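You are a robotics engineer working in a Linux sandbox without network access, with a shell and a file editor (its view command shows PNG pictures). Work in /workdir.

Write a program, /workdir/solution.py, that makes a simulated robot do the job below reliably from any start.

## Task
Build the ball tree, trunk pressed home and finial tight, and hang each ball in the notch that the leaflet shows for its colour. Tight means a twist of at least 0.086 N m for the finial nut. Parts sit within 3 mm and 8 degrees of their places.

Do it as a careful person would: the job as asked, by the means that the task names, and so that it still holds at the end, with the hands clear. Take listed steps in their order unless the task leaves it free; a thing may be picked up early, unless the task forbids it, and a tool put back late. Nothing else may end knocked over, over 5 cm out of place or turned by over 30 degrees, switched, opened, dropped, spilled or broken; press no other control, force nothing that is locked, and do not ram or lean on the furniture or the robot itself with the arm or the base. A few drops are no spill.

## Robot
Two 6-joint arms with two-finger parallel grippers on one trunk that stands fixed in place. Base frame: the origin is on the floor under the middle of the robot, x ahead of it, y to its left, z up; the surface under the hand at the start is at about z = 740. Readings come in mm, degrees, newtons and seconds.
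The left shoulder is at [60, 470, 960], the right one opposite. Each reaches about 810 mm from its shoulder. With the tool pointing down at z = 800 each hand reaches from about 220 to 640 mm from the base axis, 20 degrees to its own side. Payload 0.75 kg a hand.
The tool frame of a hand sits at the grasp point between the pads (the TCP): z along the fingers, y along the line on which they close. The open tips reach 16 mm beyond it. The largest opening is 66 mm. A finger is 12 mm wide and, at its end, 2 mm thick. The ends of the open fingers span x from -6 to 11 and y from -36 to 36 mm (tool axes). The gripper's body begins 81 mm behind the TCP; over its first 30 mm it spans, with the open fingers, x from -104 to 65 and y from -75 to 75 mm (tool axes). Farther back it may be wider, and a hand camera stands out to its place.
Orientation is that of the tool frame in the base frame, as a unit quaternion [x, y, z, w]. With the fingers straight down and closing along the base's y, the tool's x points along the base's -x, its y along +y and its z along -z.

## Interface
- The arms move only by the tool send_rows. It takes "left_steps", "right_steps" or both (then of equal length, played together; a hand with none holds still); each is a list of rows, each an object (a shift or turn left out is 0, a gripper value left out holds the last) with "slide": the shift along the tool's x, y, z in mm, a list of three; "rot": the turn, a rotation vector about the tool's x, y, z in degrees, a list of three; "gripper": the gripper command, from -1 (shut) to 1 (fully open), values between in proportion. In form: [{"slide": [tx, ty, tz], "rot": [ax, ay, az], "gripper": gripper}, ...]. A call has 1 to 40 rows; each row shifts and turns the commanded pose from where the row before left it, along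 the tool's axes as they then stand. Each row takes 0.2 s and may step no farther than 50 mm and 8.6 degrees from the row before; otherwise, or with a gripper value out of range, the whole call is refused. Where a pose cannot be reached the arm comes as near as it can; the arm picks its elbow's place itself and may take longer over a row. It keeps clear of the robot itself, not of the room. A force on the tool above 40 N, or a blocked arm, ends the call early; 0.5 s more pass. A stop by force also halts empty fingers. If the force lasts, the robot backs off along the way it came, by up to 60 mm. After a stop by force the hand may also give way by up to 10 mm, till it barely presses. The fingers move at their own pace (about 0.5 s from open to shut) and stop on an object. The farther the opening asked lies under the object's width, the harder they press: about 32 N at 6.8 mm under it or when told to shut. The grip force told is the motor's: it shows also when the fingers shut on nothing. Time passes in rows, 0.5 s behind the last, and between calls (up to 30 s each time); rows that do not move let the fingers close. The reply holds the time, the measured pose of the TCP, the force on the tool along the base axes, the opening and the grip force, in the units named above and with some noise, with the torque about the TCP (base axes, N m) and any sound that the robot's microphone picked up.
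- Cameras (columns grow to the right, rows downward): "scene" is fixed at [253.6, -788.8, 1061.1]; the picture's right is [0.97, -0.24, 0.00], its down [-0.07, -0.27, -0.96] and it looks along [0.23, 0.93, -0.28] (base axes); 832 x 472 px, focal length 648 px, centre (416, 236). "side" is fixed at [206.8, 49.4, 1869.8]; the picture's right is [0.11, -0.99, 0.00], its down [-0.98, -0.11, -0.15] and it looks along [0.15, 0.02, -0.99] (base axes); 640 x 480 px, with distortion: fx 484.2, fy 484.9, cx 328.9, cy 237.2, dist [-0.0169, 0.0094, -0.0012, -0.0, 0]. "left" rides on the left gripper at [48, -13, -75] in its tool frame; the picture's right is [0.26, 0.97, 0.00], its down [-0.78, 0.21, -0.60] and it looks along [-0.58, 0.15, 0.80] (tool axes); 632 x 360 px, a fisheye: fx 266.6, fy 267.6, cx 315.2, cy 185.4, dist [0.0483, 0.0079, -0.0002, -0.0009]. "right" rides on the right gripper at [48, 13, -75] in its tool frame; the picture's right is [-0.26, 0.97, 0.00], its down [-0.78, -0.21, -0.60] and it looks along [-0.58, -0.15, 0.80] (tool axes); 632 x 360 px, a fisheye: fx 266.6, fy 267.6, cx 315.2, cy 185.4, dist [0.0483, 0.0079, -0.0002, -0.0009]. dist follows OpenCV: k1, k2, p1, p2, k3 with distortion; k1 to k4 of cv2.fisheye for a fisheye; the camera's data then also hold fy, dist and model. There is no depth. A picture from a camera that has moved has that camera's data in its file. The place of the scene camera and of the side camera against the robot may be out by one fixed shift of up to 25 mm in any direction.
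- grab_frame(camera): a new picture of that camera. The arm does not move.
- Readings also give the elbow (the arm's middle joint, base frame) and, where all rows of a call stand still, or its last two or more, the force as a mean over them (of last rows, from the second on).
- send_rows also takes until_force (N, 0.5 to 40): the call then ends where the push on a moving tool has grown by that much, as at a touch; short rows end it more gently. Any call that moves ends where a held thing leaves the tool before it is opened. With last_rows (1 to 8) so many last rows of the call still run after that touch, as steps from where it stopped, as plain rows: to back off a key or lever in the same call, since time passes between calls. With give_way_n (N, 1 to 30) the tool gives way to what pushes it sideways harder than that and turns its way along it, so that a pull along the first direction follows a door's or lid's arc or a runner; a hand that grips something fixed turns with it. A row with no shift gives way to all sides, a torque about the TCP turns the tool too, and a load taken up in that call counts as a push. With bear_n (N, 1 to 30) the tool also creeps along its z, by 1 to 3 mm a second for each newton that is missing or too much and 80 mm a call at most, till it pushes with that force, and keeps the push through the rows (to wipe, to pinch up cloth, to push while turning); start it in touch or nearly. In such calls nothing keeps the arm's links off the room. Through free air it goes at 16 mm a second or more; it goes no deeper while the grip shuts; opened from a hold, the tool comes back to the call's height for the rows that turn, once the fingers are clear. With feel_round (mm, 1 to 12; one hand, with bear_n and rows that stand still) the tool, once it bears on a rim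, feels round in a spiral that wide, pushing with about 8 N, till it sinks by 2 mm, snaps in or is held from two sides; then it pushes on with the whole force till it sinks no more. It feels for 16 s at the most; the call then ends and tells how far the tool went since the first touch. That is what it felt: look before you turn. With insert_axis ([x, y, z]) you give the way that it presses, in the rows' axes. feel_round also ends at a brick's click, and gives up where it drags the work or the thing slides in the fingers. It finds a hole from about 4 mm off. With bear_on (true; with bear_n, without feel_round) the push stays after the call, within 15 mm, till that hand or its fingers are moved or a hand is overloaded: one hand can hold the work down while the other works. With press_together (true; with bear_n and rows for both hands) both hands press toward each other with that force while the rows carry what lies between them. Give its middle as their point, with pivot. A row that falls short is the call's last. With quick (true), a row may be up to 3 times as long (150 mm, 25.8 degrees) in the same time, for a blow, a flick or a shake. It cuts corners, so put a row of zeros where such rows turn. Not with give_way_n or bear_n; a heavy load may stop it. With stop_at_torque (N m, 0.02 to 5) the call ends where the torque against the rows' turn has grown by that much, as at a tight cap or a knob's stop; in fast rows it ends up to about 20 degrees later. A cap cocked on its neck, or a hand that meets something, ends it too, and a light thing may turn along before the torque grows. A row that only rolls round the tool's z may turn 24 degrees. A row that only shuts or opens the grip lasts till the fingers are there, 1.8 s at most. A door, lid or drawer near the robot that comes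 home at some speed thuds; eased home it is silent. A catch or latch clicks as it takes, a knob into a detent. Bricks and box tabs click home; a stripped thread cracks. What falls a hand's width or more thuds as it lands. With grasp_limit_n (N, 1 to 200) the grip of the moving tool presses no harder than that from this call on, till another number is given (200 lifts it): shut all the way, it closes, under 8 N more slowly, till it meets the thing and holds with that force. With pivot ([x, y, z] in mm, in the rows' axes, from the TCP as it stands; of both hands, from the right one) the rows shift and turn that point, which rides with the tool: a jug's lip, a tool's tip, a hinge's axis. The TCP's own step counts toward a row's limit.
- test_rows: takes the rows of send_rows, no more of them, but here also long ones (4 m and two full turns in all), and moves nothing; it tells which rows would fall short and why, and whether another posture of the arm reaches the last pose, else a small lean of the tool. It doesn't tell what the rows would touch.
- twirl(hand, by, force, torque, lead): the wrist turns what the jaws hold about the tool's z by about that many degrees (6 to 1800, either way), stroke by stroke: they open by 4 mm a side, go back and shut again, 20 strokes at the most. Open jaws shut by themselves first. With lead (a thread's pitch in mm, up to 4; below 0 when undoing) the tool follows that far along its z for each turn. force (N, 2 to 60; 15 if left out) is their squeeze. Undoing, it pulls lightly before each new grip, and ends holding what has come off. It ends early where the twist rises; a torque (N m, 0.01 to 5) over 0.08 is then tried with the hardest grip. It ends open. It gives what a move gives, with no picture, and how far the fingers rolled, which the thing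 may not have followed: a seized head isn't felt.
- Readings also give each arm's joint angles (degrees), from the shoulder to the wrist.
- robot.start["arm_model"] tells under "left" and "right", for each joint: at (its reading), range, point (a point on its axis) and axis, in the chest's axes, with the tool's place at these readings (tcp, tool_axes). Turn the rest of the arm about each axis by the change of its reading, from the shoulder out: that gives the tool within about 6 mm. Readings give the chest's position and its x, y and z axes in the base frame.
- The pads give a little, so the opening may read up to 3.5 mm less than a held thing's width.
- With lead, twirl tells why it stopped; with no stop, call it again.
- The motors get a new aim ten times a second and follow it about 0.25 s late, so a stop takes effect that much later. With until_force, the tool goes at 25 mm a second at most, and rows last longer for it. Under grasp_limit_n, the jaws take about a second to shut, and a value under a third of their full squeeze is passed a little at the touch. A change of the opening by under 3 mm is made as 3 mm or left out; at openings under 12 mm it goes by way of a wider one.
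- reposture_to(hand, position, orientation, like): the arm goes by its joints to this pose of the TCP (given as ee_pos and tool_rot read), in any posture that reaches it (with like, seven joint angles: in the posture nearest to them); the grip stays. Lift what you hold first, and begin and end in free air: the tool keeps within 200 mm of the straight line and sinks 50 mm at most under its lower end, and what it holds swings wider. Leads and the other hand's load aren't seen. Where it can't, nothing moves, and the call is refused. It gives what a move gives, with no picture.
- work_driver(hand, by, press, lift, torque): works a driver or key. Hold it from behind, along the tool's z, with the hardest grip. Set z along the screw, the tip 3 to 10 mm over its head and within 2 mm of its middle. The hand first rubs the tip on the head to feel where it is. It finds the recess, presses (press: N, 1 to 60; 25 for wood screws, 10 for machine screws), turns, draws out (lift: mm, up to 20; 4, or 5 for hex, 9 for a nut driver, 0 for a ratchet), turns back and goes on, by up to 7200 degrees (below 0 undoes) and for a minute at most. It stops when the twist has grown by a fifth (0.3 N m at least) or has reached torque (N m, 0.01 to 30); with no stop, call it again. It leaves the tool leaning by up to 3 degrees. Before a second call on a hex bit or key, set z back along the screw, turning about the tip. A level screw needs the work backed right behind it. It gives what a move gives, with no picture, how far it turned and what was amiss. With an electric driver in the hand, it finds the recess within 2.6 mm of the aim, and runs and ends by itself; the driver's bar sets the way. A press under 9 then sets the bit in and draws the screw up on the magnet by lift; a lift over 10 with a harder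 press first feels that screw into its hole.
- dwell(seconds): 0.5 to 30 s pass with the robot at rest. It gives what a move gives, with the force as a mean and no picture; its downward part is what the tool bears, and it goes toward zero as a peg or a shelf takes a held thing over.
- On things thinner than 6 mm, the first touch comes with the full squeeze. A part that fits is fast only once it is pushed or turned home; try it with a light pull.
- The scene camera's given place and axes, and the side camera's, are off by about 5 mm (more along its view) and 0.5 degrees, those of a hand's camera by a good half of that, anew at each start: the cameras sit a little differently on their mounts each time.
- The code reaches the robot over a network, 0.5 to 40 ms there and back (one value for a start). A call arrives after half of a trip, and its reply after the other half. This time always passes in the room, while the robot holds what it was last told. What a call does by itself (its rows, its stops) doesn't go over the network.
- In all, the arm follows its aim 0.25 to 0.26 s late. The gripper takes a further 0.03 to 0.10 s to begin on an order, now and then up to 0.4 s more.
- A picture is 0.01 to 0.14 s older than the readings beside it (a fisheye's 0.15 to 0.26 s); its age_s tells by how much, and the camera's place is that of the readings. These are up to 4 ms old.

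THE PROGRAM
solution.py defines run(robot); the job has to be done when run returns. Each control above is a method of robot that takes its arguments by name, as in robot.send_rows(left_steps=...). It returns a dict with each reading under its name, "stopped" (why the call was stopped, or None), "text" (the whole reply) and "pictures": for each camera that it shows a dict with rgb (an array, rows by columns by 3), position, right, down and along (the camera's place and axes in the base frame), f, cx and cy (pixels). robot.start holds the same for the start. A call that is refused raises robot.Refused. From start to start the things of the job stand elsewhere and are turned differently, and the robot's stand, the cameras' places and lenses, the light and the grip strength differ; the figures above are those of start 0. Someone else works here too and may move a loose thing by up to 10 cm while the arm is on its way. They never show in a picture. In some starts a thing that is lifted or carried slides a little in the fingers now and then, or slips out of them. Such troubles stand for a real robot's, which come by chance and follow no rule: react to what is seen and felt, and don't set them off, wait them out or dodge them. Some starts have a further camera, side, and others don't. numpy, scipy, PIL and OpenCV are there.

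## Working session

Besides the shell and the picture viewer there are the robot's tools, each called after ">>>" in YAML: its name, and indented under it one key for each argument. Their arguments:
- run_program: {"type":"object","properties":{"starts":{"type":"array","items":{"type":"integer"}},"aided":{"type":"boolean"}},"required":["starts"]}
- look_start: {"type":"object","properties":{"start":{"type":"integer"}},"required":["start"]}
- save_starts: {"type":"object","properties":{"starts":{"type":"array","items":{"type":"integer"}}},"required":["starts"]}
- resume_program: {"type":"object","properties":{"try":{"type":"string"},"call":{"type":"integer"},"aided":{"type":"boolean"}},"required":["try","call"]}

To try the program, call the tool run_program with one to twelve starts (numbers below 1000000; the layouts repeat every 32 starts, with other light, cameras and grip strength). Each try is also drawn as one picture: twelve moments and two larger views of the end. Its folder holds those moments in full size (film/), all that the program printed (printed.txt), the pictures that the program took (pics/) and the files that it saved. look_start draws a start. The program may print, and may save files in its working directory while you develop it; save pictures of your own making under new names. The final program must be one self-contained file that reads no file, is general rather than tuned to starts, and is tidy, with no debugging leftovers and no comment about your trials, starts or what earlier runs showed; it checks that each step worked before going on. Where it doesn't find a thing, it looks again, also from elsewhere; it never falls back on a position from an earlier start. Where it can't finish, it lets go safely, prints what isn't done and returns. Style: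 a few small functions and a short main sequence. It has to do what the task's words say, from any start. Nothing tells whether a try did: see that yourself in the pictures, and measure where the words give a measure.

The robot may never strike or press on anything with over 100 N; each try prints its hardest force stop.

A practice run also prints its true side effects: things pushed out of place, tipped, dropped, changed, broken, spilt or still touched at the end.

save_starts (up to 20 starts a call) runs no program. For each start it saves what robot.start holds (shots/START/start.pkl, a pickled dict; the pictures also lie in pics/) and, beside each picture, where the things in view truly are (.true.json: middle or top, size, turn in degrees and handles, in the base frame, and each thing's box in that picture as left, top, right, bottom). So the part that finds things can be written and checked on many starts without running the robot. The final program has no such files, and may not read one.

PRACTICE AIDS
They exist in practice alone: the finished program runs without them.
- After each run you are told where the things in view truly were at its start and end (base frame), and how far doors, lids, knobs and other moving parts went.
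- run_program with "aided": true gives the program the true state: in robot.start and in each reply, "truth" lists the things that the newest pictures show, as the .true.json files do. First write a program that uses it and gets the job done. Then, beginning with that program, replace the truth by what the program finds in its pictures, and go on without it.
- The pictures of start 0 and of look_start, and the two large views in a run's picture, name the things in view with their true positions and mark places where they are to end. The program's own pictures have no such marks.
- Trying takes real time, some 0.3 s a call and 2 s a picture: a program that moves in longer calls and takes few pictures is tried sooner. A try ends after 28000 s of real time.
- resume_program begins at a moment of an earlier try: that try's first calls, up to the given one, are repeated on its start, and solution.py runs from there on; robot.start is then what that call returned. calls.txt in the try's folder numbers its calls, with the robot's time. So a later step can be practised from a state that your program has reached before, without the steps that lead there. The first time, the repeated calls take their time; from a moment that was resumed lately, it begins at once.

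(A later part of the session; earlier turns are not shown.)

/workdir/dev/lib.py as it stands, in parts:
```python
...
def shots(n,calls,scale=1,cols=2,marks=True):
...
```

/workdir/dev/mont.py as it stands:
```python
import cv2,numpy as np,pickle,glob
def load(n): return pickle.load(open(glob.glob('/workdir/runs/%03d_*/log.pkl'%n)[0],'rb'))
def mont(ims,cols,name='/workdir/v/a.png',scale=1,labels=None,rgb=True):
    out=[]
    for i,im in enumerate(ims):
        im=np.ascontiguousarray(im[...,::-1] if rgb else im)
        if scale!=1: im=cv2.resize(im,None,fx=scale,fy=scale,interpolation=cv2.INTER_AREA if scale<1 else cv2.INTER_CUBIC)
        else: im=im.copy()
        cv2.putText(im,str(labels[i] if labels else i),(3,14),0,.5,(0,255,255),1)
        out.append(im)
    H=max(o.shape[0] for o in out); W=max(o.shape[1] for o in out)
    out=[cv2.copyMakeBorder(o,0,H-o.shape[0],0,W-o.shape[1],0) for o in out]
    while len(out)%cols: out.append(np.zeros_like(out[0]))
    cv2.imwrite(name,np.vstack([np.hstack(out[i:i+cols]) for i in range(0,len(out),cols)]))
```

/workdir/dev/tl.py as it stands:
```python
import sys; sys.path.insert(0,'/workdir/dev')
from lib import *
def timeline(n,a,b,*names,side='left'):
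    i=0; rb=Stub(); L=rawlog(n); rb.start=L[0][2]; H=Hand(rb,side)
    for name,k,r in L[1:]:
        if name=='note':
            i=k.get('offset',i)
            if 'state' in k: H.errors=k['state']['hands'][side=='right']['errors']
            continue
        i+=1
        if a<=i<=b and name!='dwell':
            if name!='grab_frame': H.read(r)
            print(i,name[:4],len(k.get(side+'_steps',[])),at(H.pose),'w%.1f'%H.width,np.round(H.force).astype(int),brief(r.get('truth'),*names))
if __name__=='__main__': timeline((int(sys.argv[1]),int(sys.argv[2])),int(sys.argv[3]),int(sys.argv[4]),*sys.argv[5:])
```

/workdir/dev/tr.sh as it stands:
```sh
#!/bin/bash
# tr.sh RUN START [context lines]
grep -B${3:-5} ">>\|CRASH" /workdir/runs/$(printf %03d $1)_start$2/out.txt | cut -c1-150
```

```bash
cd /workdir; for s in 4 27; do echo == $s; grep -n "BRING\|>>\|MOVE_TREE\|TIGHTEN\|PRESS" runs/031_start$s/out.txt | cut -c1-90 | tr '\n' '|'; echo; done; dev/tr.sh 31 4 12 | tail -60
```

```text
== 4
4:[84 187s] BRING trunk cpu24|21:[135 247s] PRESS_HOME  cpu26|25:[149 270s] MOVE_TREE  cpu27|26:[149 270s]  PUT base left PRESS_GRIPS cost48 lean2>0 to table [480. 295. 768.] x35 z(0>|30:[174 294s] BRING arm cpu30|47:[233 366s] BRING bead cpu33|105:[449 554s] >> Trouble: the bead does not go in.|136:[590 672s] BRING arm cpu41|153:[643 737s] MOVE_TREE  cpu44|164:[683 783s] BRING bead cpu47|181:[745 858s] BRING finial cpu49|207:[839 974s] TIGHTEN finial cpu54|217:[1043 1224s] MOVE_TREE  cpu55|220:[1049 1233s] BRING red ball cpu55|230:[1074 1274s] >> Trouble: the arm is not where it was.|258:[1156 1447s] >> Trouble: the arm is not where it was.|286:[1238 1616s] >> Trouble: the arm is not where it was.|
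== 27
4:[84 187s] BRING trunk cpu24|29:[170 288s] PRESS_HOME  cpu27|32:[190 323s] MOVE_TREE  cpu27|33:[190 323s]  PUT base left PRESS_GRIPS cost140 lean1>0 to table [405. 115. 768.] x5 z(0>|37:[220 353s] BRING arm cpu29|58:[306 448s] BRING bead cpu33|99:[492 622s] BRING arm cpu37|116:[551 695s] MOVE_TREE  cpu39|127:[602 756s] BRING bead cpu44|144:[661 833s] BRING finial cpu46|180:[793 1014s] TIGHTEN finial cpu56|190:[998 1270s] MOVE_TREE  cpu57|201:[1041 1346s] BRING red ball cpu80|211:[1065 1381s] >> Trouble: the arm is not where it was.|245:[1167 1579s] BRING red ball cpu100|261:[1222 1672s] BRING blue ball cpu103|266:[1241 1715s] >> Trouble: the fingers missed the blue ball.|268:[1250 1735s] >> Trouble: the blue ball is not where it was.|306:[1413 2014s] BRING blue ball cpu122|328:[1484 2117s] >> Trouble: the arm is not where it was.|
[407 521s]    load 0.72 max0.76/16 [-0.  -0.2 -0. ] 1.1deg w38.9 true-6-5-1 y124 t2
[407 521s]    sight base 0.31/0.7 0.98/0.6 [-0.1  0.  -0.1] 0.4deg 
[416 528s]    sink [ 0.6 -0.5 23.9] n7 [ 4.4 -2.3 11.2]
[416 528s]    CAUGHT true-5-5-1 y124 t2 true-3-4+0 y-145 t0
[420 531s]    load 0.73 max0.77/16 [-0.5  0.3 -0. ] 0.5deg w38.9 true-5-6-1 y124 t1
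[420 531s]    sight base 0.37/0.7 0.97/0.7 [ 0.5  0.2 -0. ] 0.9deg 
[429 538s]    sink [ 0.5 -0.5 24.1] n8 [ 4.3 -1.7 10.6]
[429 538s]    CAUGHT true-6-6-1 y125 t1 true-4-3+0 y-145 t0
[434 542s]    load 0.76 max0.77/16 [ 0.4 -0.2 -0.2] 0.3deg w38.9 true-6-5-0 y125 t0
[434 542s]    sight base 0.34/0.7 0.96/0.7 [-0.3 -0.1 -0.1] 0.8deg 
[446 552s]    sink [ 0.5  0.5 23.1] n7 [ 3.1 -0.6  8.8]
[446 552s]    CAUGHT true-6-6-1 y124 t2 true-3-3+1 y-145 t0
[449 554s] >> Trouble: the bead does not go in.
--
[1049 1233s]    sight base 0.21/0.9 0.84/0.8 [ 7.   4.4 -1.8] 3.3deg 
[1049 1233s]   examined base true-3-5+0 y-55 t0
[1049 1233s] BRING red ball cpu55
[1055 1248s]    locate red ball 0.66 [485.1 127.7 809.4] x46 z(99>0)
[1055 1248s]   examined red ball true-4-5-0 y-135 t0
[1055 1248s]  PICK red ball left RING_GRIPS cost20 lean15>12 to arm [488.  420.9 861.4] x-135 z(-134>3)
[1058 1254s]    sight red ball 0.63/1.0 0.62/1.0 [-1.8  1.3 -1.9] 3.7deg 
[1069 1265s]    load 0.58 max0.58/16 [-0.2  0.1 -0.7] 0.8deg w28.7 true-4-4+1 y-135 t2
[1069 1265s]   picked true-4-4+1 y-135 t2
[1069 1265s]  PUT red ball left RING_GRIPS cost15 lean15>17 to arm [389.3 321.9 854.8] x45 z(-134>3)
[1074 1274s]    load 0.55 max0.56/16 [0.1 0.2 0.1] 0.6deg w28.7 true-4-4-0 y-133 t3
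[1074 1274s]    sight arm 0.02/0.0 0.20/0.1 0.00/0.0 0.00/0.1 0.00/0.0 [3.4 3.5 0.6] 2.7deg FAILED
[1074 1274s] >> Trouble: the arm is not where it was.
--
[1150 1426s]    sight board 0.94/0.7 0.94/0.7 [-0.3 -0.1  1.3] 0.2deg 
[1150 1426s]    sight block 0.96/0.8 0.96/0.8 [-0.   0.5  0.3] 0.4deg 
[1150 1426s]    locate red ball 0.72 [410.1 105.4 809.2] x10 z(20>0)
[1150 1426s]    locate blue ball 0.67 [568.5 163.7 808.7] x-77 z(-102>1)
[1150 1426s]    locate cream ball 0.63 [ 365.4 -138.   810.7] x148 z(-90>0)
[1150 1426s]    locate yellow ball 0.59 [392.7 -42.7 816.2] x1 z(8>0)
[1150 1426s]    locate blue ball 0.81 [ 543.5 -113.6  809.6] x23 z(116>0)
[1150 1426s]    locate cream ball 0.46 [657.5 -31.4 755.8] x89 z(-0>98)
[1150 1426s]    locate yellow ball 0.58 [ 468.8 -110.1  810. ] x123 z(132>0)
[1150 1426s]  PUT red ball left RING_GRIPS cost16 lean2>15 to arm [501.4 416.1 858.5] x-145 z(18>1)
[1156 1447s]    load 0.65 max0.66/16 [-0.2 -0.4  0.2] 0.4deg w28.7 true-4-6+4 y36 t1
[1156 1447s]    sight arm 0.04/0.0 0.00/0.1 0.00/0.0 0.18/0.0 0.00/0.0 [-0.9 -0.3 -0.4] 0.5deg FAILED
[1156 1447s] >> Trouble: the arm is not where it was.
--
[1231 1596s]    sight board 0.93/0.7 0.93/0.7 [-0.2 -0.3  0.2] 0.1deg 
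[1231 1596s]    sight block 0.96/0.8 0.96/0.8 [-0.  -0.1 -0.1] 0.2deg 
[1231 1596s]    locate red ball 0.72 [410.2 105.5 808.9] x10 z(-5>0)
[1231 1596s]    locate blue ball 0.67 [567.9 163.9 809.1] x-76 z(-113>0)
[1231 1596s]    locate cream ball 0.63 [ 365.3 -138.   810.5] x148 z(124>0)
[1231 1596s]    locate yellow ball 0.57 [392.4 -43.1 816.5] x2 z(-35>0)
[1231 1596s]    locate blue ball 0.81 [ 543.4 -113.9  809.7] x24 z(123>0)
[1231 1596s]    locate cream ball 0.50 [657.7 -31.4 755.3] x90 z(-0>98)
[1231 1596s]    locate yellow ball 0.58 [ 468.6 -110.4  810.2] x123 z(151>1)
[1231 1596s]  PUT red ball left RING_GRIPS cost15 lean2>14 to arm [501.4 416.1 858.8] x-145 z(13>0)
[1238 1616s]    load 0.59 max0.60/16 [-0.5 -0.5  0.2] 0.5deg w28.7 true-4-6+4 y36 t1
[1238 1616s]    sight arm 0.04/0.0 0.00/0.0 0.00/0.0 0.18/0.0 0.00/0.0 [-0.8 -0.2 -0.6] 0.4deg FAILED
[1238 1616s] >> Trouble: the arm is not where it was.
```

```bash
cd /workdir; sed -n 92,141p dev/lib.py; cat src/20_camera.py
```

```text
def calviews(n):
    V=views(n); C=pickle.load(open('/workdir/dev/cal.pk','rb'))
    for v in V: v.hand.errors=C[n[1],v.cam].copy(); v.place()
    return V,true_things(TRUTH0[str(n[1])])
def logged_survey(n):
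    V,T=calviews(n); S=[v for v in V if v.tag in('survey','cal')]
    for h in SHOULDER:
        vs=[v for v in S if v.cam==h]; learn_table_tones(vs[0].hand,vs)
    return V,S,T
KINDS={k.name:k for k in [BASE,BOARD,BLOCK,TRUNK,ARM,BEAD,NUT]+BALL_KINDS}
_LOGS={}
def rawlog(n):
    if n not in _LOGS:
        out=[]
        with open(rundir(n)+'/log.pk','rb') as f:
            while True:
                try: out.append(pickle.load(f))
                except (EOFError,pickle.UnpicklingError): break
        _LOGS[n]=out
    return _LOGS[n]
def frame_at(n,call):
    """the scene as the program knew it just before the picture of this call (or the next one)"""
    L=rawlog(n); rb=Stub(); rb.start=L[0][2]; sc=Scene.__new__(Scene); sc.hands=[Hand(rb,h) for h in SHOULDER]; sc.stale=False; i=0; last=L[0][2]
    for name,k,r in L[1:]:
        if name=='note':
            if 'top' in k: sc.top,sc.walls=k['top'],k['walls']
            if 'state' in k: st=k['state']
            i=k.get('offset',i)
            continue
        i+=1
        if name!='grab_frame': last=r if 'left_ee_pos' in r else last; continue
        if i>=call: break
    H={h.side:h for h in sc.hands}
    for h,d in zip(sc.hands,st['hands']): h.errors=d['errors']; h.table_tones=d['tones']; h.grips=globals().get(d['grips'][0]) if d['grips'] else None; h.read(last)
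    sc.things=T=[Thing(KINDS[k_],loc) for k_,_,loc,_ in st['things']]
    for t,(_,ho,_,rest) in zip(T,st['things']):
        t.rest=rest
        if ho is not None: t.holder=H[ho] if isinstance(ho,str) else T[ho]; t.holder.parts.append(t)
    sc.base,sc.board,sc.block,sc.trunk=[[t for t in T if t.kind is k_][0] for k_ in (BASE,BOARD,BLOCK,TRUNK)]
    c=k['camera']; pic=dict(r['pictures'][c]); pic['rgb']=cv2.imdecode(pic['rgb'],1); v=View(pic,H[c]); v.pic=pic; v.truth=r.get('truth'); v.n=i
    return sc,v
def shots(n,calls,scale=1,cols=2,marks=True):
    ims=[];lab=[]
    for c in calls:
        sc,v=frame_at(n if not isinstance(c,tuple) else (n,c[0]),c if not isinstance(c,tuple) else c[1]); lab.append(str(c))
        im=cv2.resize(v.pic['rgb'],None,fx=scale,fy=scale,interpolation=cv2.INTER_CUBIC)
        for t in sc.things if marks else []:
            for u in v.project(placed(t.pose,t.kind.shape(placed(inverse(t.pose),v.eye))[:,:3])): cv2.circle(im,tuple(np.round((u+.5)*scale-.5).astype(int).clip(-9999,9999).tolist()),0,(255,0,255),-1)
        ims.append(im)
    mont(ims,cols,labels=lab)


# ---------------------------------------------------------------- pictures

CHANNELS = np.array([[1 / 3, 1 / 3, 1 / 3], [1, 0, -1], [-.5, 1, -.5]], np.float32)


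def sample(image, uv, outside=0):
    flat = uv.reshape(-1, 2).astype(np.float32)
    padded = np.concatenate([flat, np.zeros((256 - len(flat) % 256, 2), np.float32)]).reshape(-1, 256, 2)
    found = cv2.remap(image, padded, None, cv2.INTER_LINEAR, borderMode=cv2.BORDER_CONSTANT, borderValue=outside)
    return found.reshape(padded.size // 2, -1)[:len(flat)].reshape(uv.shape[:-1] + image.shape[2:])


class View:
    """A picture from a hand's fisheye camera, with the joint readings at which it was taken."""

    def __init__(self, picture, hand):
        self.focal = np.array([picture["f"], picture["fy"]])
        self.centre = np.array([picture["cx"], picture["cy"]])
        self.bend = np.r_[np.array(picture["dist"])[::-1], 1]
        u, _, v = np.linalg.svd(np.array([picture["right"], picture["down"], picture["along"]]).T)
        camera = shift(np.array(picture["position"]) - SHOULDER[hand.side])
        camera[:3, :3] = u @ v
        self.hand, self.q = hand, backward(camera @ inverse(hand.lens))
        self.place()
        self.rgb = cv2.GaussianBlur(picture["rgb"].astype(np.float32), (0, 0), .6)
        self.channels = self.rgb @ CHANNELS.T
        self.tones = np.log(self.rgb + 5) @ CHANNELS[[1, 2, 0]].T

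    @cached_property
    def hidden(self):
        """A mask of what is large, dark and grey: the fingers and the robot's trunk."""
        warm, green, light = np.moveaxis(cv2.GaussianBlur(self.tones, (0, 0), 1) - self.hand.table_tones, 2, 0)
        dark = ((light < -.4) & (abs(warm - .33) < .22) & (abs(green) < .1) | (light < -1.7)).astype(np.uint8)
        _, label, stats, _ = cv2.connectedComponentsWithStats(cv2.morphologyEx(dark, cv2.MORPH_OPEN, np.ones((3, 3))))
        return cv2.dilate(((stats[label, 4] > 1500) & (label > 0)).astype(np.float32), np.ones((5, 5)))

    @cached_property
    def colours(self):
        """A mask for each colour. Tones (log warmth, green and light) count from the table's, to undo any cast."""
        warm, green, light = np.moveaxis(self.tones - self.hand.table_tones, 2, 0)
        masks = {"table": (abs(warm) < .17) & (abs(green) < .045),
                 "wood": (abs(warm - .93) < .24) & (abs(green - .05) < .07) & (light > -.7),
                 "green": (green > .13 + .15 * warm ** 2) & (light < .15),
                 "brass": np.clip((green - .035) / .1, 0, 1) * (warm > .55),
                 "red": (green < -.08) & (warm > .6),
                 "blue": (warm < -.2) | (warm < .4) & (green < -.055),
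                 "yellow": (warm > 1.25) & (green > .24),
                 "cream": (abs(warm - .62) < .15) & (abs(green - .06) < .06) & (light > -.15)}
        return {name: mask.astype(np.float32) for name, mask in masks.items()}

    def place(self):
        self.tool = self.hand.true_pose(self.q)
        self.camera = self.tool @ self.hand.true_lens()
        self.eye = at(self.camera)

    def project(self, points):
        local = (points - self.eye) @ self.camera[:3, :3]
        r = norm(local[..., :2]) + 1e-9
        t = np.minimum(np.arctan2(r, local[..., 2]), 1.6)
        return local[..., :2] * (t * np.polyval(self.bend, t * t) / r)[..., None] * self.focal + self.centre
```

```bash
cd /workdir; grep -A1 -B2 "sight arm" runs/031_start27/out.txt | cut -c1-130 | head -70; python3 - <<'E'
import sys; sys.path.insert(0,'/workdir/dev')
from lib import *
shots(31,[(4,1074),(4,1156),(27,1065),(27,1484)],1.3)
E
```

```text
[226 366s]   examined arm true+2-6-2 y172 t0
[226 366s]  PICK arm left HUB_GRIPS cost8 lean0>0 to base [405. 115. 871.] x5 z(0>0)
[229 372s]    sight arm 0.94/0.9 0.94/0.9 [ 0.6 -0.1 -1.2] 1.1deg 
[237 380s]    load 0.85 max0.85/16 [-0.1  0.7  0.4] 0.7deg w25.2 true+0-5-0 y172 t1
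--
[498 632s]   examined arm true+2-5-1 y5 t0
[498 632s]  PICK arm left HUB_GRIPS cost7 lean1>0 to base [406.6 114.7 919.1] x86 z(112>0)
[501 639s]    sight arm 0.94/0.9 0.94/0.9 [ 0.5 -0.  -1.1] 0.9deg 
[510 647s]    load 0.84 max0.84/16 [ 0.1  0.9 -0.2] 0.4deg w25.2 true+0-6+0 y5 t1
--
[1060 1376s]  PUT red ball left RING_GRIPS cost11 lean16>15 to arm [435.  346.3 858.7] x50 z(0>0)
[1065 1381s]    load 0.53 max0.55/16 [-0.3 -0.4  0.2] 0.7deg w29.6 true+2-5-0 y51 t1
[1065 1381s]    sight arm 0.09/0.0 0.31/0.1 0.00/0.0 0.23/0.1 0.00/0.0 [0. 0. 0.] 0.0deg FAILED
[1065 1381s] >> Trouble: the arm is not where it was.
--
[1140 1525s]  PUT red ball left RING_GRIPS cost19 lean2>27 to arm [436.5 346.2 860.2] x50 z(126>0)
[1146 1549s]    load 0.50 max0.51/16 [ 0.5 -0.1 -0.3] 1.0deg w29.3 true+2-5+0 y57 t4
[1146 1549s]    sight arm 0.24/0.1 0.93/0.4 0.20/0.1 [-0.2 -1.2 -0.2] 0.5deg 
[1153 1557s]    load 0.42 max0.43/16 [-0.2  0.2 -0.3] 0.6deg w29.3 true+2-5-0 y57 t4
[1153 1557s]    sight arm 0.42/0.2 0.91/0.6 0.39/0.4 [-0.3  0.8 -0.5] 0.6deg 
[1159 1563s]    sink [-0.2  0.1 -0.5] n5 [-5.2  3.7  0.3]
--
[1192 1627s]  PUT red ball left RING_GRIPS cost23 lean30>32 to arm [527.3 453.1 860.1] x50 z(179>1)
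[1201 1645s]    load 0.59 max0.63/16 [-0.1 -0.2 -0. ] 0.5deg w30.2 true+1-5+1 y50 t1
[1201 1645s]    sight arm 0.12/0.0 0.60/0.1 0.18/0.0 [ 0.2 -1.  -2.4] 0.6deg 
[1207 1652s]    load 0.50 max0.51/16 [-0.1  0.3  0.2] 0.7deg w30.2 true+1-6+0 y49 t1
[1207 1652s]    sight arm 0.39/0.2 0.89/0.5 0.57/0.3 [-0.3  2.2  2. ] 0.9deg 
[1214 1659s]    sink [ 1.4 -0.8  0.5] n5 [3.5 0.9 0.9]
--
[1384 1969s]  PUT blue ball left RING_GRIPS cost13 lean24>17 to arm [428.2 444.9 905.7] x140 z(128>0)
[1392 1986s]    load 0.41 max0.57/16 [ 1.2  0.  -2.6] 2.4deg w28.4 true+1-5-0 y142 t3
[1392 1986s]    sight arm 0.48/0.7 0.81/0.3 0.47/0.9 [ 0.3 -0.6  0.1] 0.4deg 
[1400 1995s]    load 0.52 max0.53/16 [ 0.1 -0.3  0.5] 0.3deg w28.4 true+1-5+0 y140 t1
[1400 1995s]    sight arm 0.40/0.6 0.82/0.4 0.43/0.9 [-0.8  0.4  0.4] 0.3deg 
[1405 2000s]    sink [ 0.3 -0.5 -1.2] n4 [ 0.9 -0.7  2. ]
--
[1478 2107s]  PUT blue ball left RING_GRIPS cost22 lean7>15 to arm [534.4 354.  906.5] x139 z(-42>7)
[1484 2117s]    load 0.68 max0.70/16 [0.2 0.4 0.1] 0.2deg w29.9 true+1-5-1 y-41 t7
[1484 2117s]    sight arm 0.01/0.0 0.00/0.0 0.00/0.0 0.00/0.0 0.07/0.0 [ 0.3 -0.2 -1.3] 0.1deg FAILED
[1484 2117s] >> Trouble: the arm is not where it was.
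```

View /workdir/v/a.png

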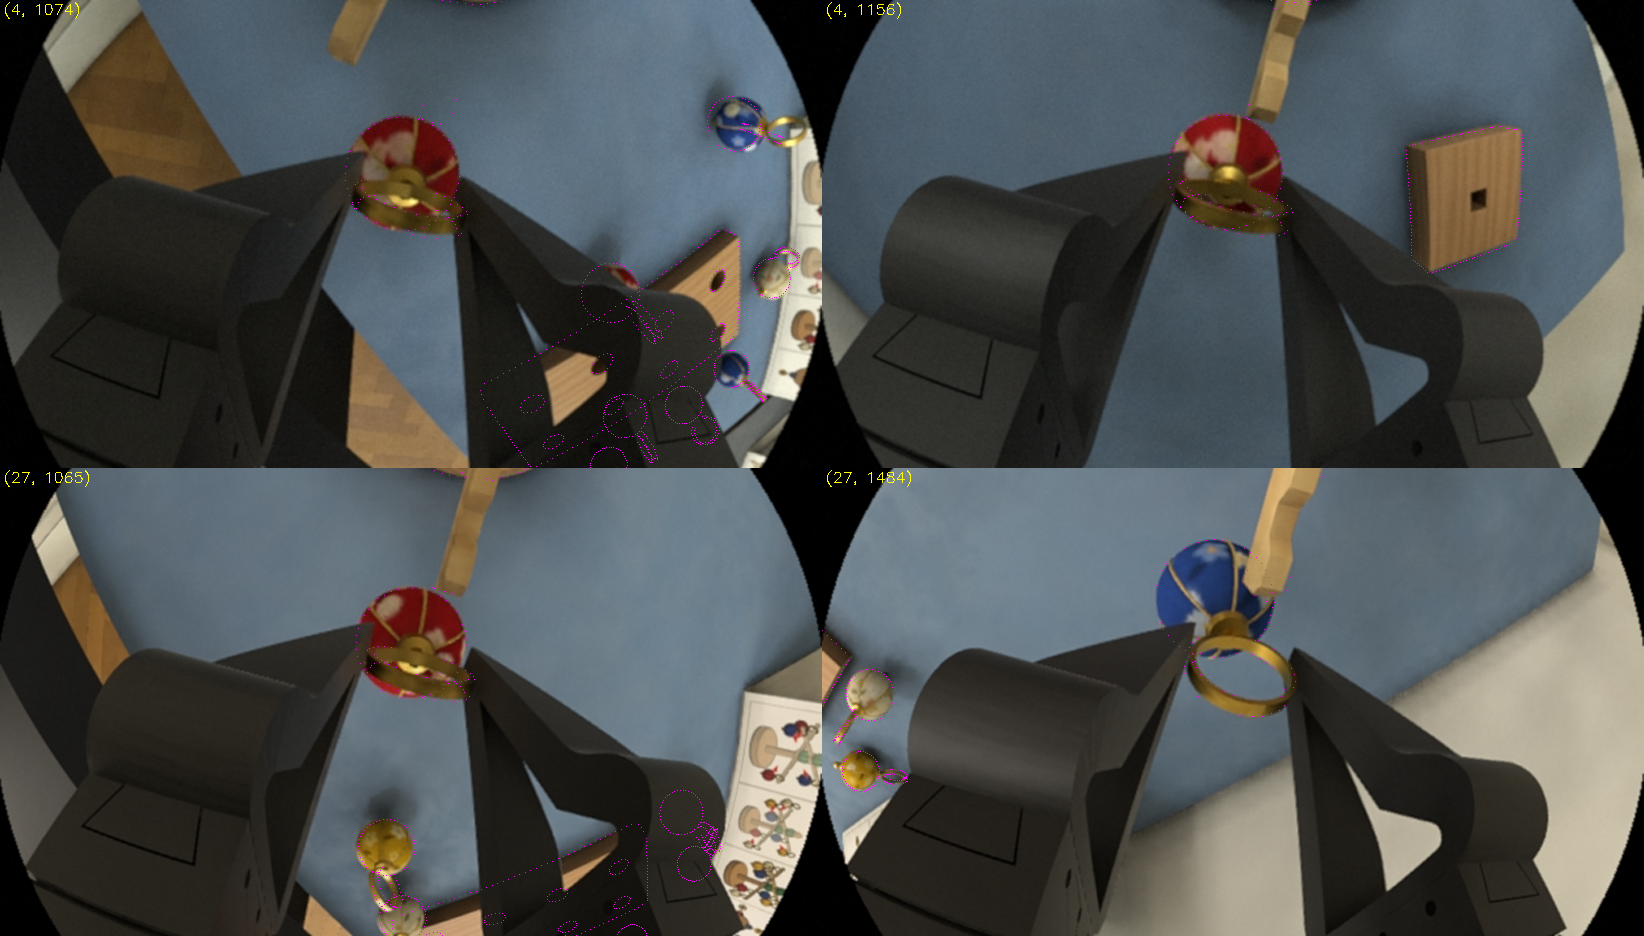

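```bash
cd /workdir; sed -n 47,72p runs/031_start4/out.txt | cut -c1-140;  sed -n 106,136p runs/031_start4/out.txt | cut -c1-140; python3 - <<'E'
import sys; sys.path.insert(0,'/workdir/dev')
from lib import *
shots(31,[(4,262),(4,407)],2.4,1)
E
```

```text
[233 366s] BRING bead cpu33
[239 377s]    locate bead 0.96 [296.8 382.3 757.1] x-9 z(21>1)
[239 377s]   examined bead true-4-5-1 y79 t0
[239 377s]  PICK bead left BEAD_GRIPS cost6 lean1>1 to base [475.9 292.6 894.8] x125 z(18>0)
[242 384s]    sight bead 0.77/1.0 0.76/1.0 [ 0.7 -0.2  0.3] 1.7deg 
[249 391s]    load 0.77 max0.77/16 [ 0.4  0.1 -0.4] 0.6deg w38.9 true-4-4-2 y79 t0
[249 391s]   picked true-4-4-2 y79 t0
[249 391s]  PUT bead left BEAD_GRIPS cost6 lean1>0 to base [475.9 292.6 894.8] x35 z(18>0)
[254 399s]    load 0.70 max0.72/16 [-0.1 -0.4 -0.1] 0.3deg w38.9 true-6-5-0 y124 t1
[254 399s]    sight base 0.29/0.7 1.00/0.6 [ 0.1 -0.4 -0.9] 0.4deg 
[258 403s]    load 0.70 max0.75/16 [-0.3  0.2  0.2] 0.1deg w38.9 true-6-6-1 y124 t1
[258 403s]    sight base 0.31/0.7 1.00/0.6 [-0.1  0.2 -0. ] 0.8deg 
[272 414s]    sink [0.8 0.3 8.7] n13 [ 4.3 -0.2 11.9]
[272 414s]    CAUGHT true-6-6-1 y124 t3 true-4-5+0 y-145 t0
[276 417s]    load 0.70 max0.70/16 [ 0.2 -0.2 -0.2] 0.4deg w38.9 true-6-5-1 y124 t0
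[276 417s]    sight base 0.33/0.7 1.00/0.6 [-0.1 -0.4 -0.2] 1.1deg 
[290 429s]    sink [1.2 1.4 9.8] n13 [ 4.2  1.9 13.3]
[290 429s]    CAUGHT true-5-6-0 y125 t2 true-4-3+0 y-145 t0
[294 432s]    load 0.66 max0.69/16 [-0.1  0.3  0.2] 0.3deg w38.9 true-6-6-0 y129 t1
[294 432s]    sight base 0.30/0.7 0.98/0.6 [-0.2 -0.4 -0.2] 1.0deg 
[302 439s]    sink [ 0.5 -0.5 24. ] n7 [ 3.3 -2.7  8. ]
[302 439s]    CAUGHT true-6-6-0 y129 t2 true-3-1+1 y-145 t0
[306 442s]    load 0.71 max0.72/16 [-0.2 -0.  -0.1] 0.2deg w38.9 true-5-6-0 y121 t2
[306 442s]    sight base 0.29/0.7 1.00/0.6 [ 0.3  0.6 -0.1] 1.1deg 
[315 449s]    sink [ 0.5  0.7 22.6] n8 [ 3.4  0.5 12.1]
[315 449s]    CAUGHT true-6-6-1 y121 t1 true-4-3+1 y-145 t0
[449 554s]  PUT bead left BEAD_GRIPS cost5 lean2>2 to base [473.6 289.  893.5] x35 z(-112>1)
[455 559s]    load 0.72 max0.72/16 [-0.2  0.2  0.1] 0.1deg w38.9 true-5-5-1 y124 t1
[455 559s]    sight base 0.40/0.7 0.97/0.8 [0.2 0.1 0.1] 1.0deg 
[464 567s]    load 0.73 max0.73/16 [0.1 0.  0.3] 0.1deg w38.6 true-6-5-1 y125 t1
[464 567s]    sight base 0.36/0.7 0.97/0.8 [ 0.  -0.   0.1] 0.5deg 
[482 581s]    sink [0.1 0.8 9.1] n14 [ 1.7  0.9 13.5]
[482 581s]    CAUGHT true-5-6-1 y124 t2 true-5-4+0 y-145 t0
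[486 584s]    load 0.71 max0.74/16 [ 0.1 -0.1 -0.1] 0.2deg w38.6 true-5-5-1 y125 t0
[486 584s]    sight base 0.37/0.7 0.96/0.8 [-0.3 -0.5 -0.2] 1.4deg 
[494 590s]    sink [ 0.6 -0.1 23.7] n7 [ 3.5 -0.2  8.3]
[494 590s]    CAUGHT true-6-6-0 y125 t2 true-3-2+1 y-145 t0
[498 593s]    load 0.73 max0.73/16 [-0.2 -0.1 -0.6] 0.1deg w38.6 true-5-5-1 y129 t1
[498 593s]    sight base 0.34/0.7 0.97/0.8 [-0.   0.5  0.3] 0.9deg 
[508 601s]    sink [ 1.   0.  23.1] n8 [ 7.  -0.9  7.6]
[508 601s]    CAUGHT true-6-6-1 y129 t2 true-3-3+0 y-145 t0
[512 604s]    load 0.71 max0.71/16 [0.1 0.1 0.2] 0.4deg w38.6 true-5-6-0 y120 t1
[512 604s]    sight base 0.41/0.7 0.97/0.8 [ 0.2 -0.2 -0.1] 0.5deg 
[528 617s]    sink [ 0.7  1.2 10.2] n12 [ 0.9  2.5 14.7]
[528 617s]    CAUGHT true-6-5-1 y121 t1 true-4-3+0 y-145 t0
[533 620s]    load 0.73 max0.75/16 [0. 0. 0.] 0.6deg w38.6 true-5-6-1 y125 t0
[533 620s]    sight base 0.34/0.7 0.97/0.8 [ 0.   0.1 -0. ] 0.6deg 
[551 635s]    sink [0.1 0.5 9. ] n13 [ 0.1  1.4 12.6]
[551 635s]    CAUGHT true-5-5-1 y125 t2 true-4-4+0 y-145 t0
[554 638s]    load 0.70 max0.74/16 [-0.1 -0.1  0.3] 0.1deg w38.6 true-5-5+0 y125 t0
[554 638s]    sight base 0.38/0.7 0.97/0.7 [ 0.  -0.2 -0.1] 0.4deg 
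[575 654s]    sink [1.4 1.7 0.6] n20 [6.3 2.9 8.1]
[582 661s]    sink [ 0.9 -0.  -0.1] n7 [6.  1.4 6.6]
[590 672s]    sight base 0.54/0.9 0.81/0.7 [ 0.3 -0.3  1. ] 1.3deg 
[590 672s]    entry 0.75 [ 0.1 -0.2  0. ]
[590 672s]   examined bead true-5-5-1 y126 t0
[590 672s] BRING arm cpu41
```

View /workdir/v/a.png

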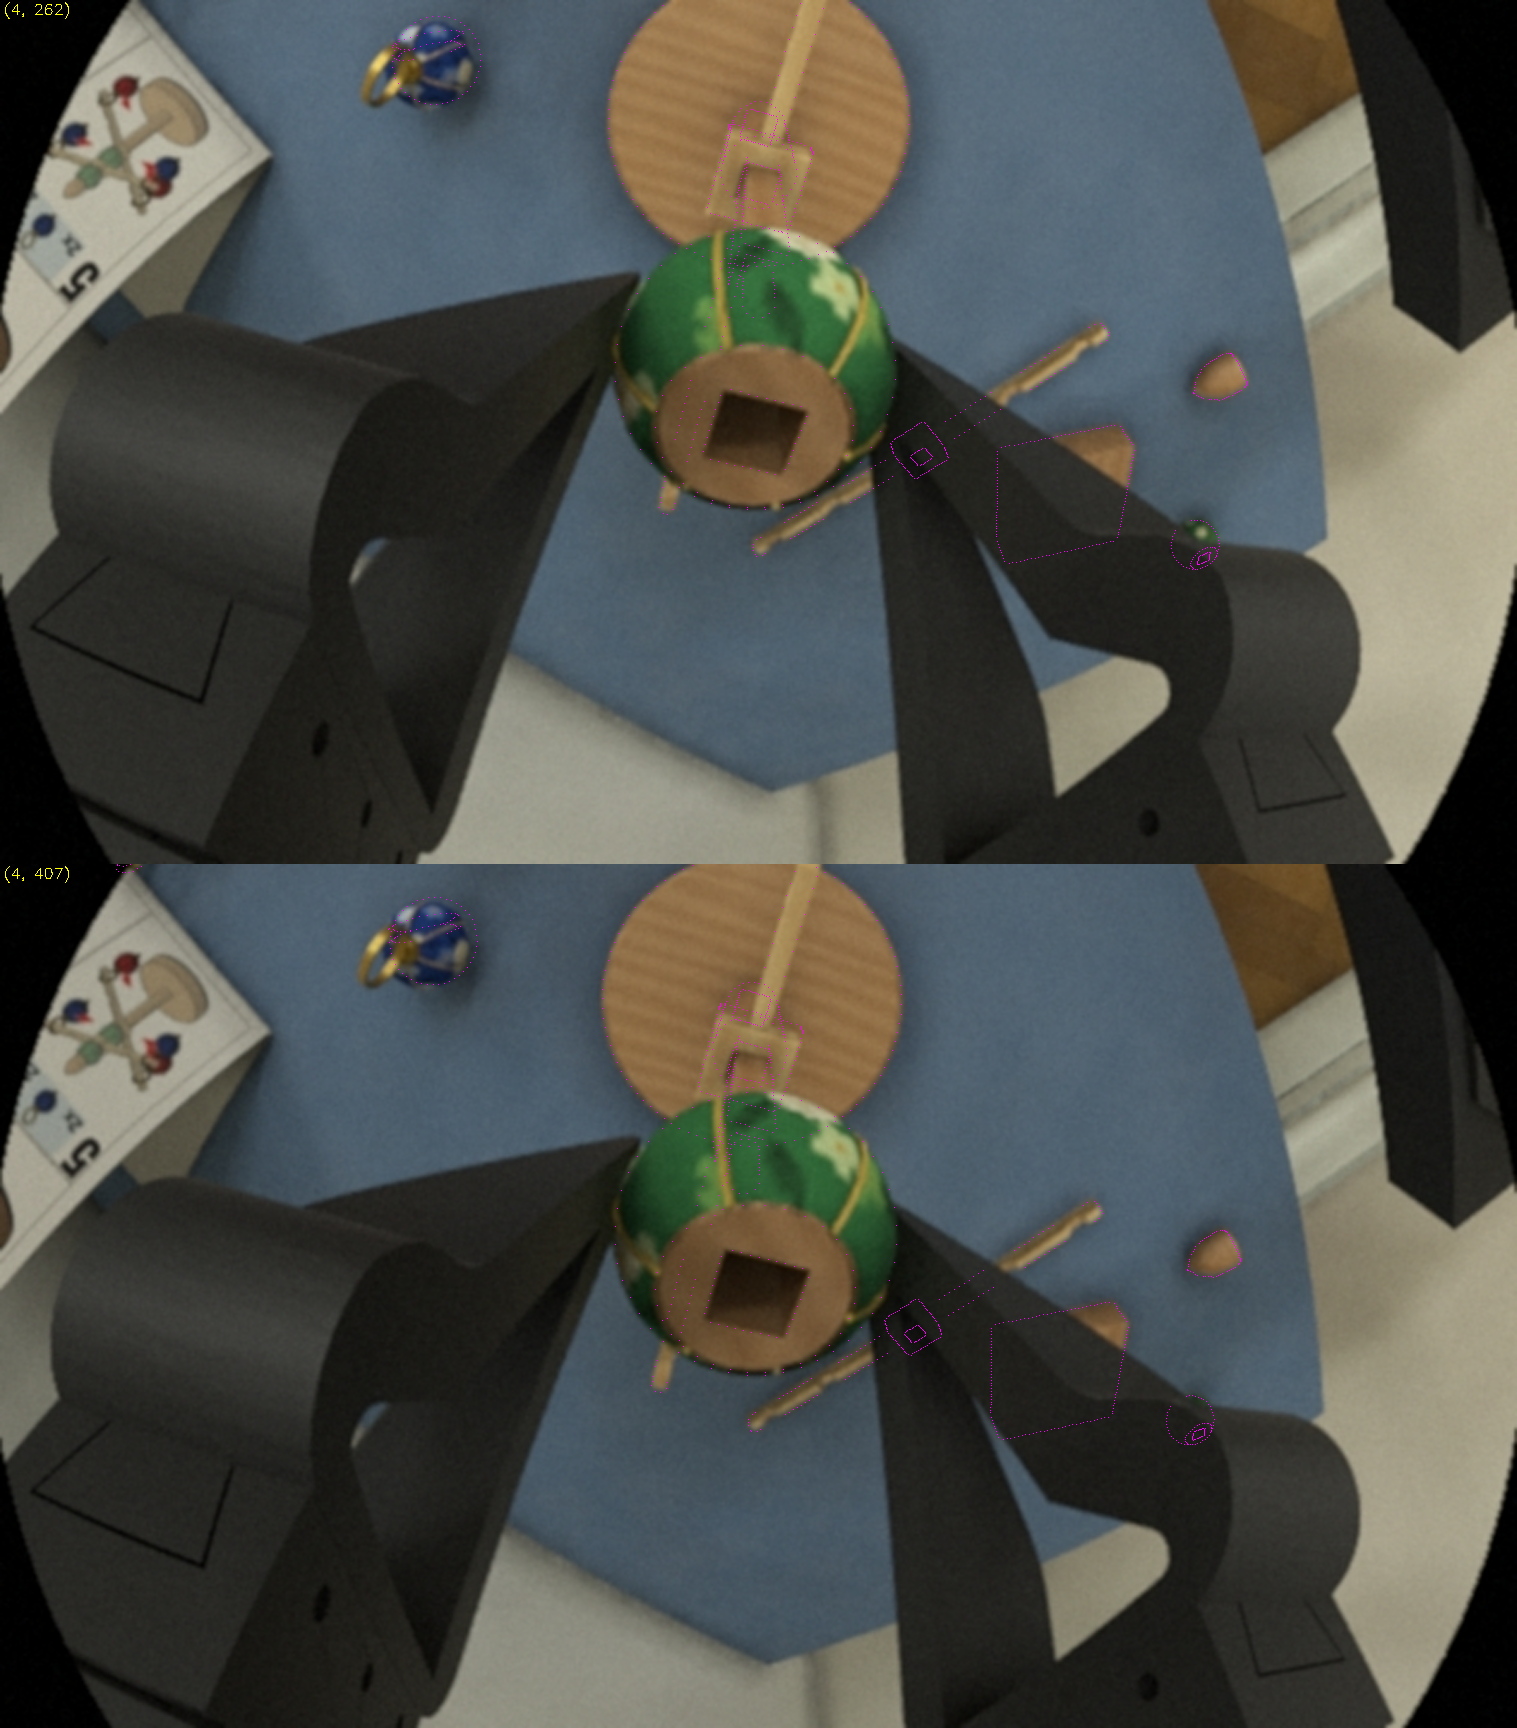

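```bash
cd /workdir; for s in 4 9 18 0 21 27; do echo == $s; grep -h "SOUND\|STOP" runs/031_start$s/out.txt | cut -c1-150 | head -8; done
```

```text
== 4
[143 264s] STOP stopped in row 39 (left hand): the force on the tool changed by as much as was asked; the commanded pose now lies on the row's line, a
[143 264s] SOUND snap
== 9
[152 287s] SOUND snap
== 18
[139 264s] SOUND snap
[1115 1239s] STOP stopped in row 40 (left hand): the held thing left the tool; the commanded pose is now the measured one [-0.1, -0.1, 2.0] [0.4, -0.5
[1115 1239s] SOUND thud
== 0
[156 283s] SOUND snap
[671 920s] STOP stopped in row 9 (left hand): the force on the tool passed its limit at 40 N (the readings are from after the stop); the commanded pos
== 21
[151 279s] SOUND snap
== 27
[183 316s] SOUND snap
```

```bash
cd /workdir; dev/tr.sh 31 18 7 | cut -c1-135; sed -n 261,268p runs/031_start27/out.txt | cut -c1-135
```

```text
[417 515s]    sight base 0.45/0.4 1.00/0.4 [0.1 0.5 0.3] 1.3deg 
[431 526s]    sink [ 0.2 -0.1  6. ] n12 [ 3.6 -2.7  8.9]
[431 526s]    CAUGHT true+2-2+1 y5 t1 true+1-2-1 y177 t0
[436 530s]    load 0.66 max0.68/16 [ 0. -0.  0.] 0.2deg w25.1 true+2-2+1 y7 t1
[436 530s]    sight base 0.38/0.4 1.00/0.4 [ 0.2 -0.1 -0.2] 0.4deg 
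[450 542s]    sink [-0.3 -0.4  8.2] n13 [-0.6 -0.3 14.1]
[450 542s]    CAUGHT true+1-2+1 y4 t1 true+1-2-0 y177 t0
[452 545s] >> Trouble: the arm does not go in.
--
[680 729s]    sight base 0.37/0.5 1.00/0.4 [ 0.3 -0.3 -0. ] 1.8deg 
[689 737s]    sink [ 0.3 -0.4 22. ] n7 [ 8.  -4.3  6.6]
[689 737s]    CAUGHT true+2-2+1 y8 t1 true+1+1+0 y177 t0
[695 741s]    load 0.68 max0.69/16 [-0.3 -0.1  0.1] 0.2deg w25.1 true+2-2+1 y9 t2
[695 741s]    sight base 0.38/0.4 1.00/0.4 [-0.6  0.3 -0.6] 2.3deg 
[709 753s]    sink [0.9 0.8 9.2] n11 [ 7.7 -1.9  5.7]
[709 753s]    CAUGHT true+2-2+2 y7 t2 true+5-0+1 y177 t0
[717 761s] >> Trouble: the arm does not go in.
--
[1101 1211s]  PICK finial left NUT_GRIPS cost76 lean45>37 to table [360. 730. 754.] x90 z(90>16)
[1104 1219s]    sight finial 1.00/1.0 1.00/1.0 [ 0.2  0.5 -0.4] 2.1deg 
[1114 1228s]    load 0.81 max0.81/16 [-0.3 -0.1  0.6] 1.0deg w26.0 true+3-3-0 y-150 t98
[1114 1228s]   picked true+3-3-0 y-150 t98
[1114 1228s]  PUT finial left NUT_GRIPS cost43 lean44>37 to table [360. 730. 754.] x180 z(180>16)
[1115 1239s] STOP stopped in row 40 (left hand): the held thing left the tool; the commanded pose is now the measured one [-0.1, -0.1, 
[1115 1239s] SOUND thud
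[1115 1239s] >> Trouble: the left hand stopped: stopped in row 40 (left hand): the held thing left the tool; the commanded pose is now 
--
[1570 1896s]    load 0.34 max0.34/71 [-0.1 -0.1 -0.5] 0.1deg w39.1 true+3-2+0 y152 t1
[1582 1913s]    sink [3.5 0.3 2.1] n8 [ 8.9  0.3 -1. ]
[1584 1916s] BRING red ball cpu112
[1591 1932s]    locate red ball 0.57 [ 435.  -117.6  811.1] x-2 z(-176>1)
[1591 1932s]   examined red ball true+6+2-2 y179 t0
[1591 1932s]  PICK red ball left RING_GRIPS cost70 lean42>33 to arm [445.  414.4 858.7] x60 z(-30>15)
[1595 1948s]    sight red ball 0.97/1.0 0.97/1.0 [ 0.7  2.8 -1.4] 1.5deg 
[1602 1957s] >> Trouble: the fingers missed the red ball.
[1222 1672s] BRING blue ball cpu103
[1229 1690s]    locate blue ball 0.55 [ 389.9 -143.4  811. ] x79 z(89>1)
[1229 1690s]   examined blue ball true+1-1-2 y-99 t0
[1229 1690s]  PICK blue ball left RING_GRIPS cost56 lean34>33 to arm [427.5 445.3 905.7] x140 z(176>0)
[1233 1706s]    sight blue ball 0.82/1.0 0.82/1.0 [-0.8  1.  -0.8] 3.4deg 
[1241 1715s] >> Trouble: the fingers missed the blue ball.
[1250 1735s]    locate blue ball 0.24 [ 378.3 -167.9  786.5] x-23 z(-112>91)
[1250 1735s] >> Trouble: the blue ball is not where it was.
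```

```bash
cd /workdir; python3 dev/tl.py 31 18 1594 1604 "red ball" | cut -c1-200; python3 dev/tl.py 31 27 1232 1243 "blue ball" | cut -c1-200; python3 dev/tl.py 31 18 1104 1115 finial | cut -c1-200;  python3 - <<'E'
import sys; sys.path.insert(0,'/workdir/dev')
from lib import *
shots(31,[(18,1595),(27,1233),(18,1114),(18,680)],1.3)
E
```

```text
1595 grab 0 [ 370.8  299.7 1052.4] w66.0 [ 1 -1  0] red ball [ 441 -116  782] y179 t0; red ball [ 633 -135  782] y36 t0
1596 send 3 [430.4 -95.  822.5] w46.1 [-5  8  1] red ball [ 504 -120  756] y-12 t110; red ball [ 633 -135  782] y36 t0
1597 send 4 [ 428.3 -101.4  826.4] w46.1 [-4  8  1] red ball [ 504 -120  756] y-12 t110; red ball [ 633 -135  782] y36 t0
1598 send 5 [ 427.5 -103.7  834.6] w46.1 [-3  5 -1] red ball [ 504 -120  756] y-12 t110; red ball [ 633 -135  782] y36 t0
1599 send 3 [ 426.  -102.1  828. ] w46.1 [ 4 -6  1] red ball [ 504 -120  756] y-12 t110; red ball [ 633 -135  782] y36 t0
1600 send 1 [ 425.  -101.1  825.2] w46.1 [ 4 -6 -2] red ball [ 504 -120  756] y-12 t110; red ball [ 633 -135  782] y36 t0
1601 send 2 [ 434.9 -112.4  815.6] w46.1 [-6  8  1] red ball [ 504 -120  756] y-12 t110; red ball [ 633 -135  782] y36 t0
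1602 send 3 [ 436.  -114.3  815.7] w0.0 [ 1 -2  1] red ball [ 504 -120  756] y-12 t110; red ball [ 633 -135  782] y36 t0
1233 grab 0 [429.7 332.7 996. ] w66.1 [0 0 0] blue ball [ 480 -208  782] y157 t0; blue ball [ 391 -145  782] y-99 t0
1234 send 2 [ 391.9 -133.5  829.1] w46.1 [-6 12  1] blue ball [ 480 -208  782] y157 t0; blue ball [ 383 -165  778] y-97 t30
1235 send 4 [ 390.2 -133.6  833.4] w46.1 [-4  7 -2] blue ball [ 480 -208  782] y157 t0; blue ball [ 369 -204  756] y61 t110
1236 send 2 [ 386.7 -134.5  833.2] w46.1 [ 1 -1 -2] blue ball [ 480 -208  782] y157 t0; blue ball [ 369 -204  756] y61 t110
1237 send 1 [ 386.4 -133.4  833.8] w46.1 [  9 -13  -3] blue ball [ 480 -208  782] y157 t0; blue ball [ 369 -204  756] y61 t110
1238 send 1 [ 385.2 -131.5  832.9] w46.1 [  8 -12  -2] blue ball [ 480 -208  782] y157 t0; blue ball [ 369 -204  756] y61 t110
1239 send 2 [ 389.1 -141.8  822.4] w46.1 [-7 12  1] blue ball [ 480 -208  782] y157 t0; blue ball [ 369 -204  756] y61 t110
1240 send 1 [ 387.8 -141.3  815.9] w46.1 [ 2 -5 -1] blue ball [ 480 -208  782] y157 t0; blue ball [ 369 -204  756] y61 t110
1241 send 3 [ 387.9 -140.9  815.5] w0.0 [ 2 -5 -2] blue ball [ 480 -208  782] y157 t0; blue ball [ 369 -204  756] y61 t110
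1242 send 3 [ 388.5 -140.4  815.4] w43.8 [-1  1  0] blue ball [ 480 -208  782] y157 t0; blue ball [ 369 -204  756] y61 t110
1243 send 6 [ 382.  -116.1  850.5] w43.8 [  7 -11  -2] blue ball [ 480 -208  782] y157 t0; blue ball [ 369 -204  756] y61 t110
1104 grab 0 [ 370.8  299.7 1052.4] w66.0 [ 1 -1  0] finial nut [361 452 753] y-148 t98
1105 send 3 [362.  438.8 774.9] w43.7 [ 1 -2  2] finial nut [361 452 753] y-148 t98
1106 send 2 [362.2 440.6 775.7] w43.7 [-4  1  2] finial nut [361 452 753] y-148 t98
1107 send 2 [356.8 453.9 764.4] w43.7 [1 0 3] finial nut [361 452 753] y-148 t98
1108 send 2 [360.5 453.1 761.5] w43.7 [-4  1  2] finial nut [361 452 753] y-148 t98
1109 send 2 [360.  453.1 761.6] w43.7 [3 0 0] finial nut [361 452 753] y-148 t98
1110 send 1 [359.3 453.3 761.2] w43.7 [ 2 -1  2] finial nut [361 452 753] y-148 t98
1111 send 3 [357.9 453.7 760.5] w26.0 [ 2 -1  1] finial nut [360 452 753] y-150 t98
1112 send 5 [356.4 455.  791.4] w26.0 [ 3 -2 -3] finial nut [359 453 784] y-150 t98
1114 grab 0 [356.4 455.  791.4] w26.0 [ 3 -2 -3] finial nut [359 453 784] y-150 t98
1115 send 40 [351.4 723.8 930.3] w0.0 [0 0 2] finial nut [554 764 770] y56 t38
```

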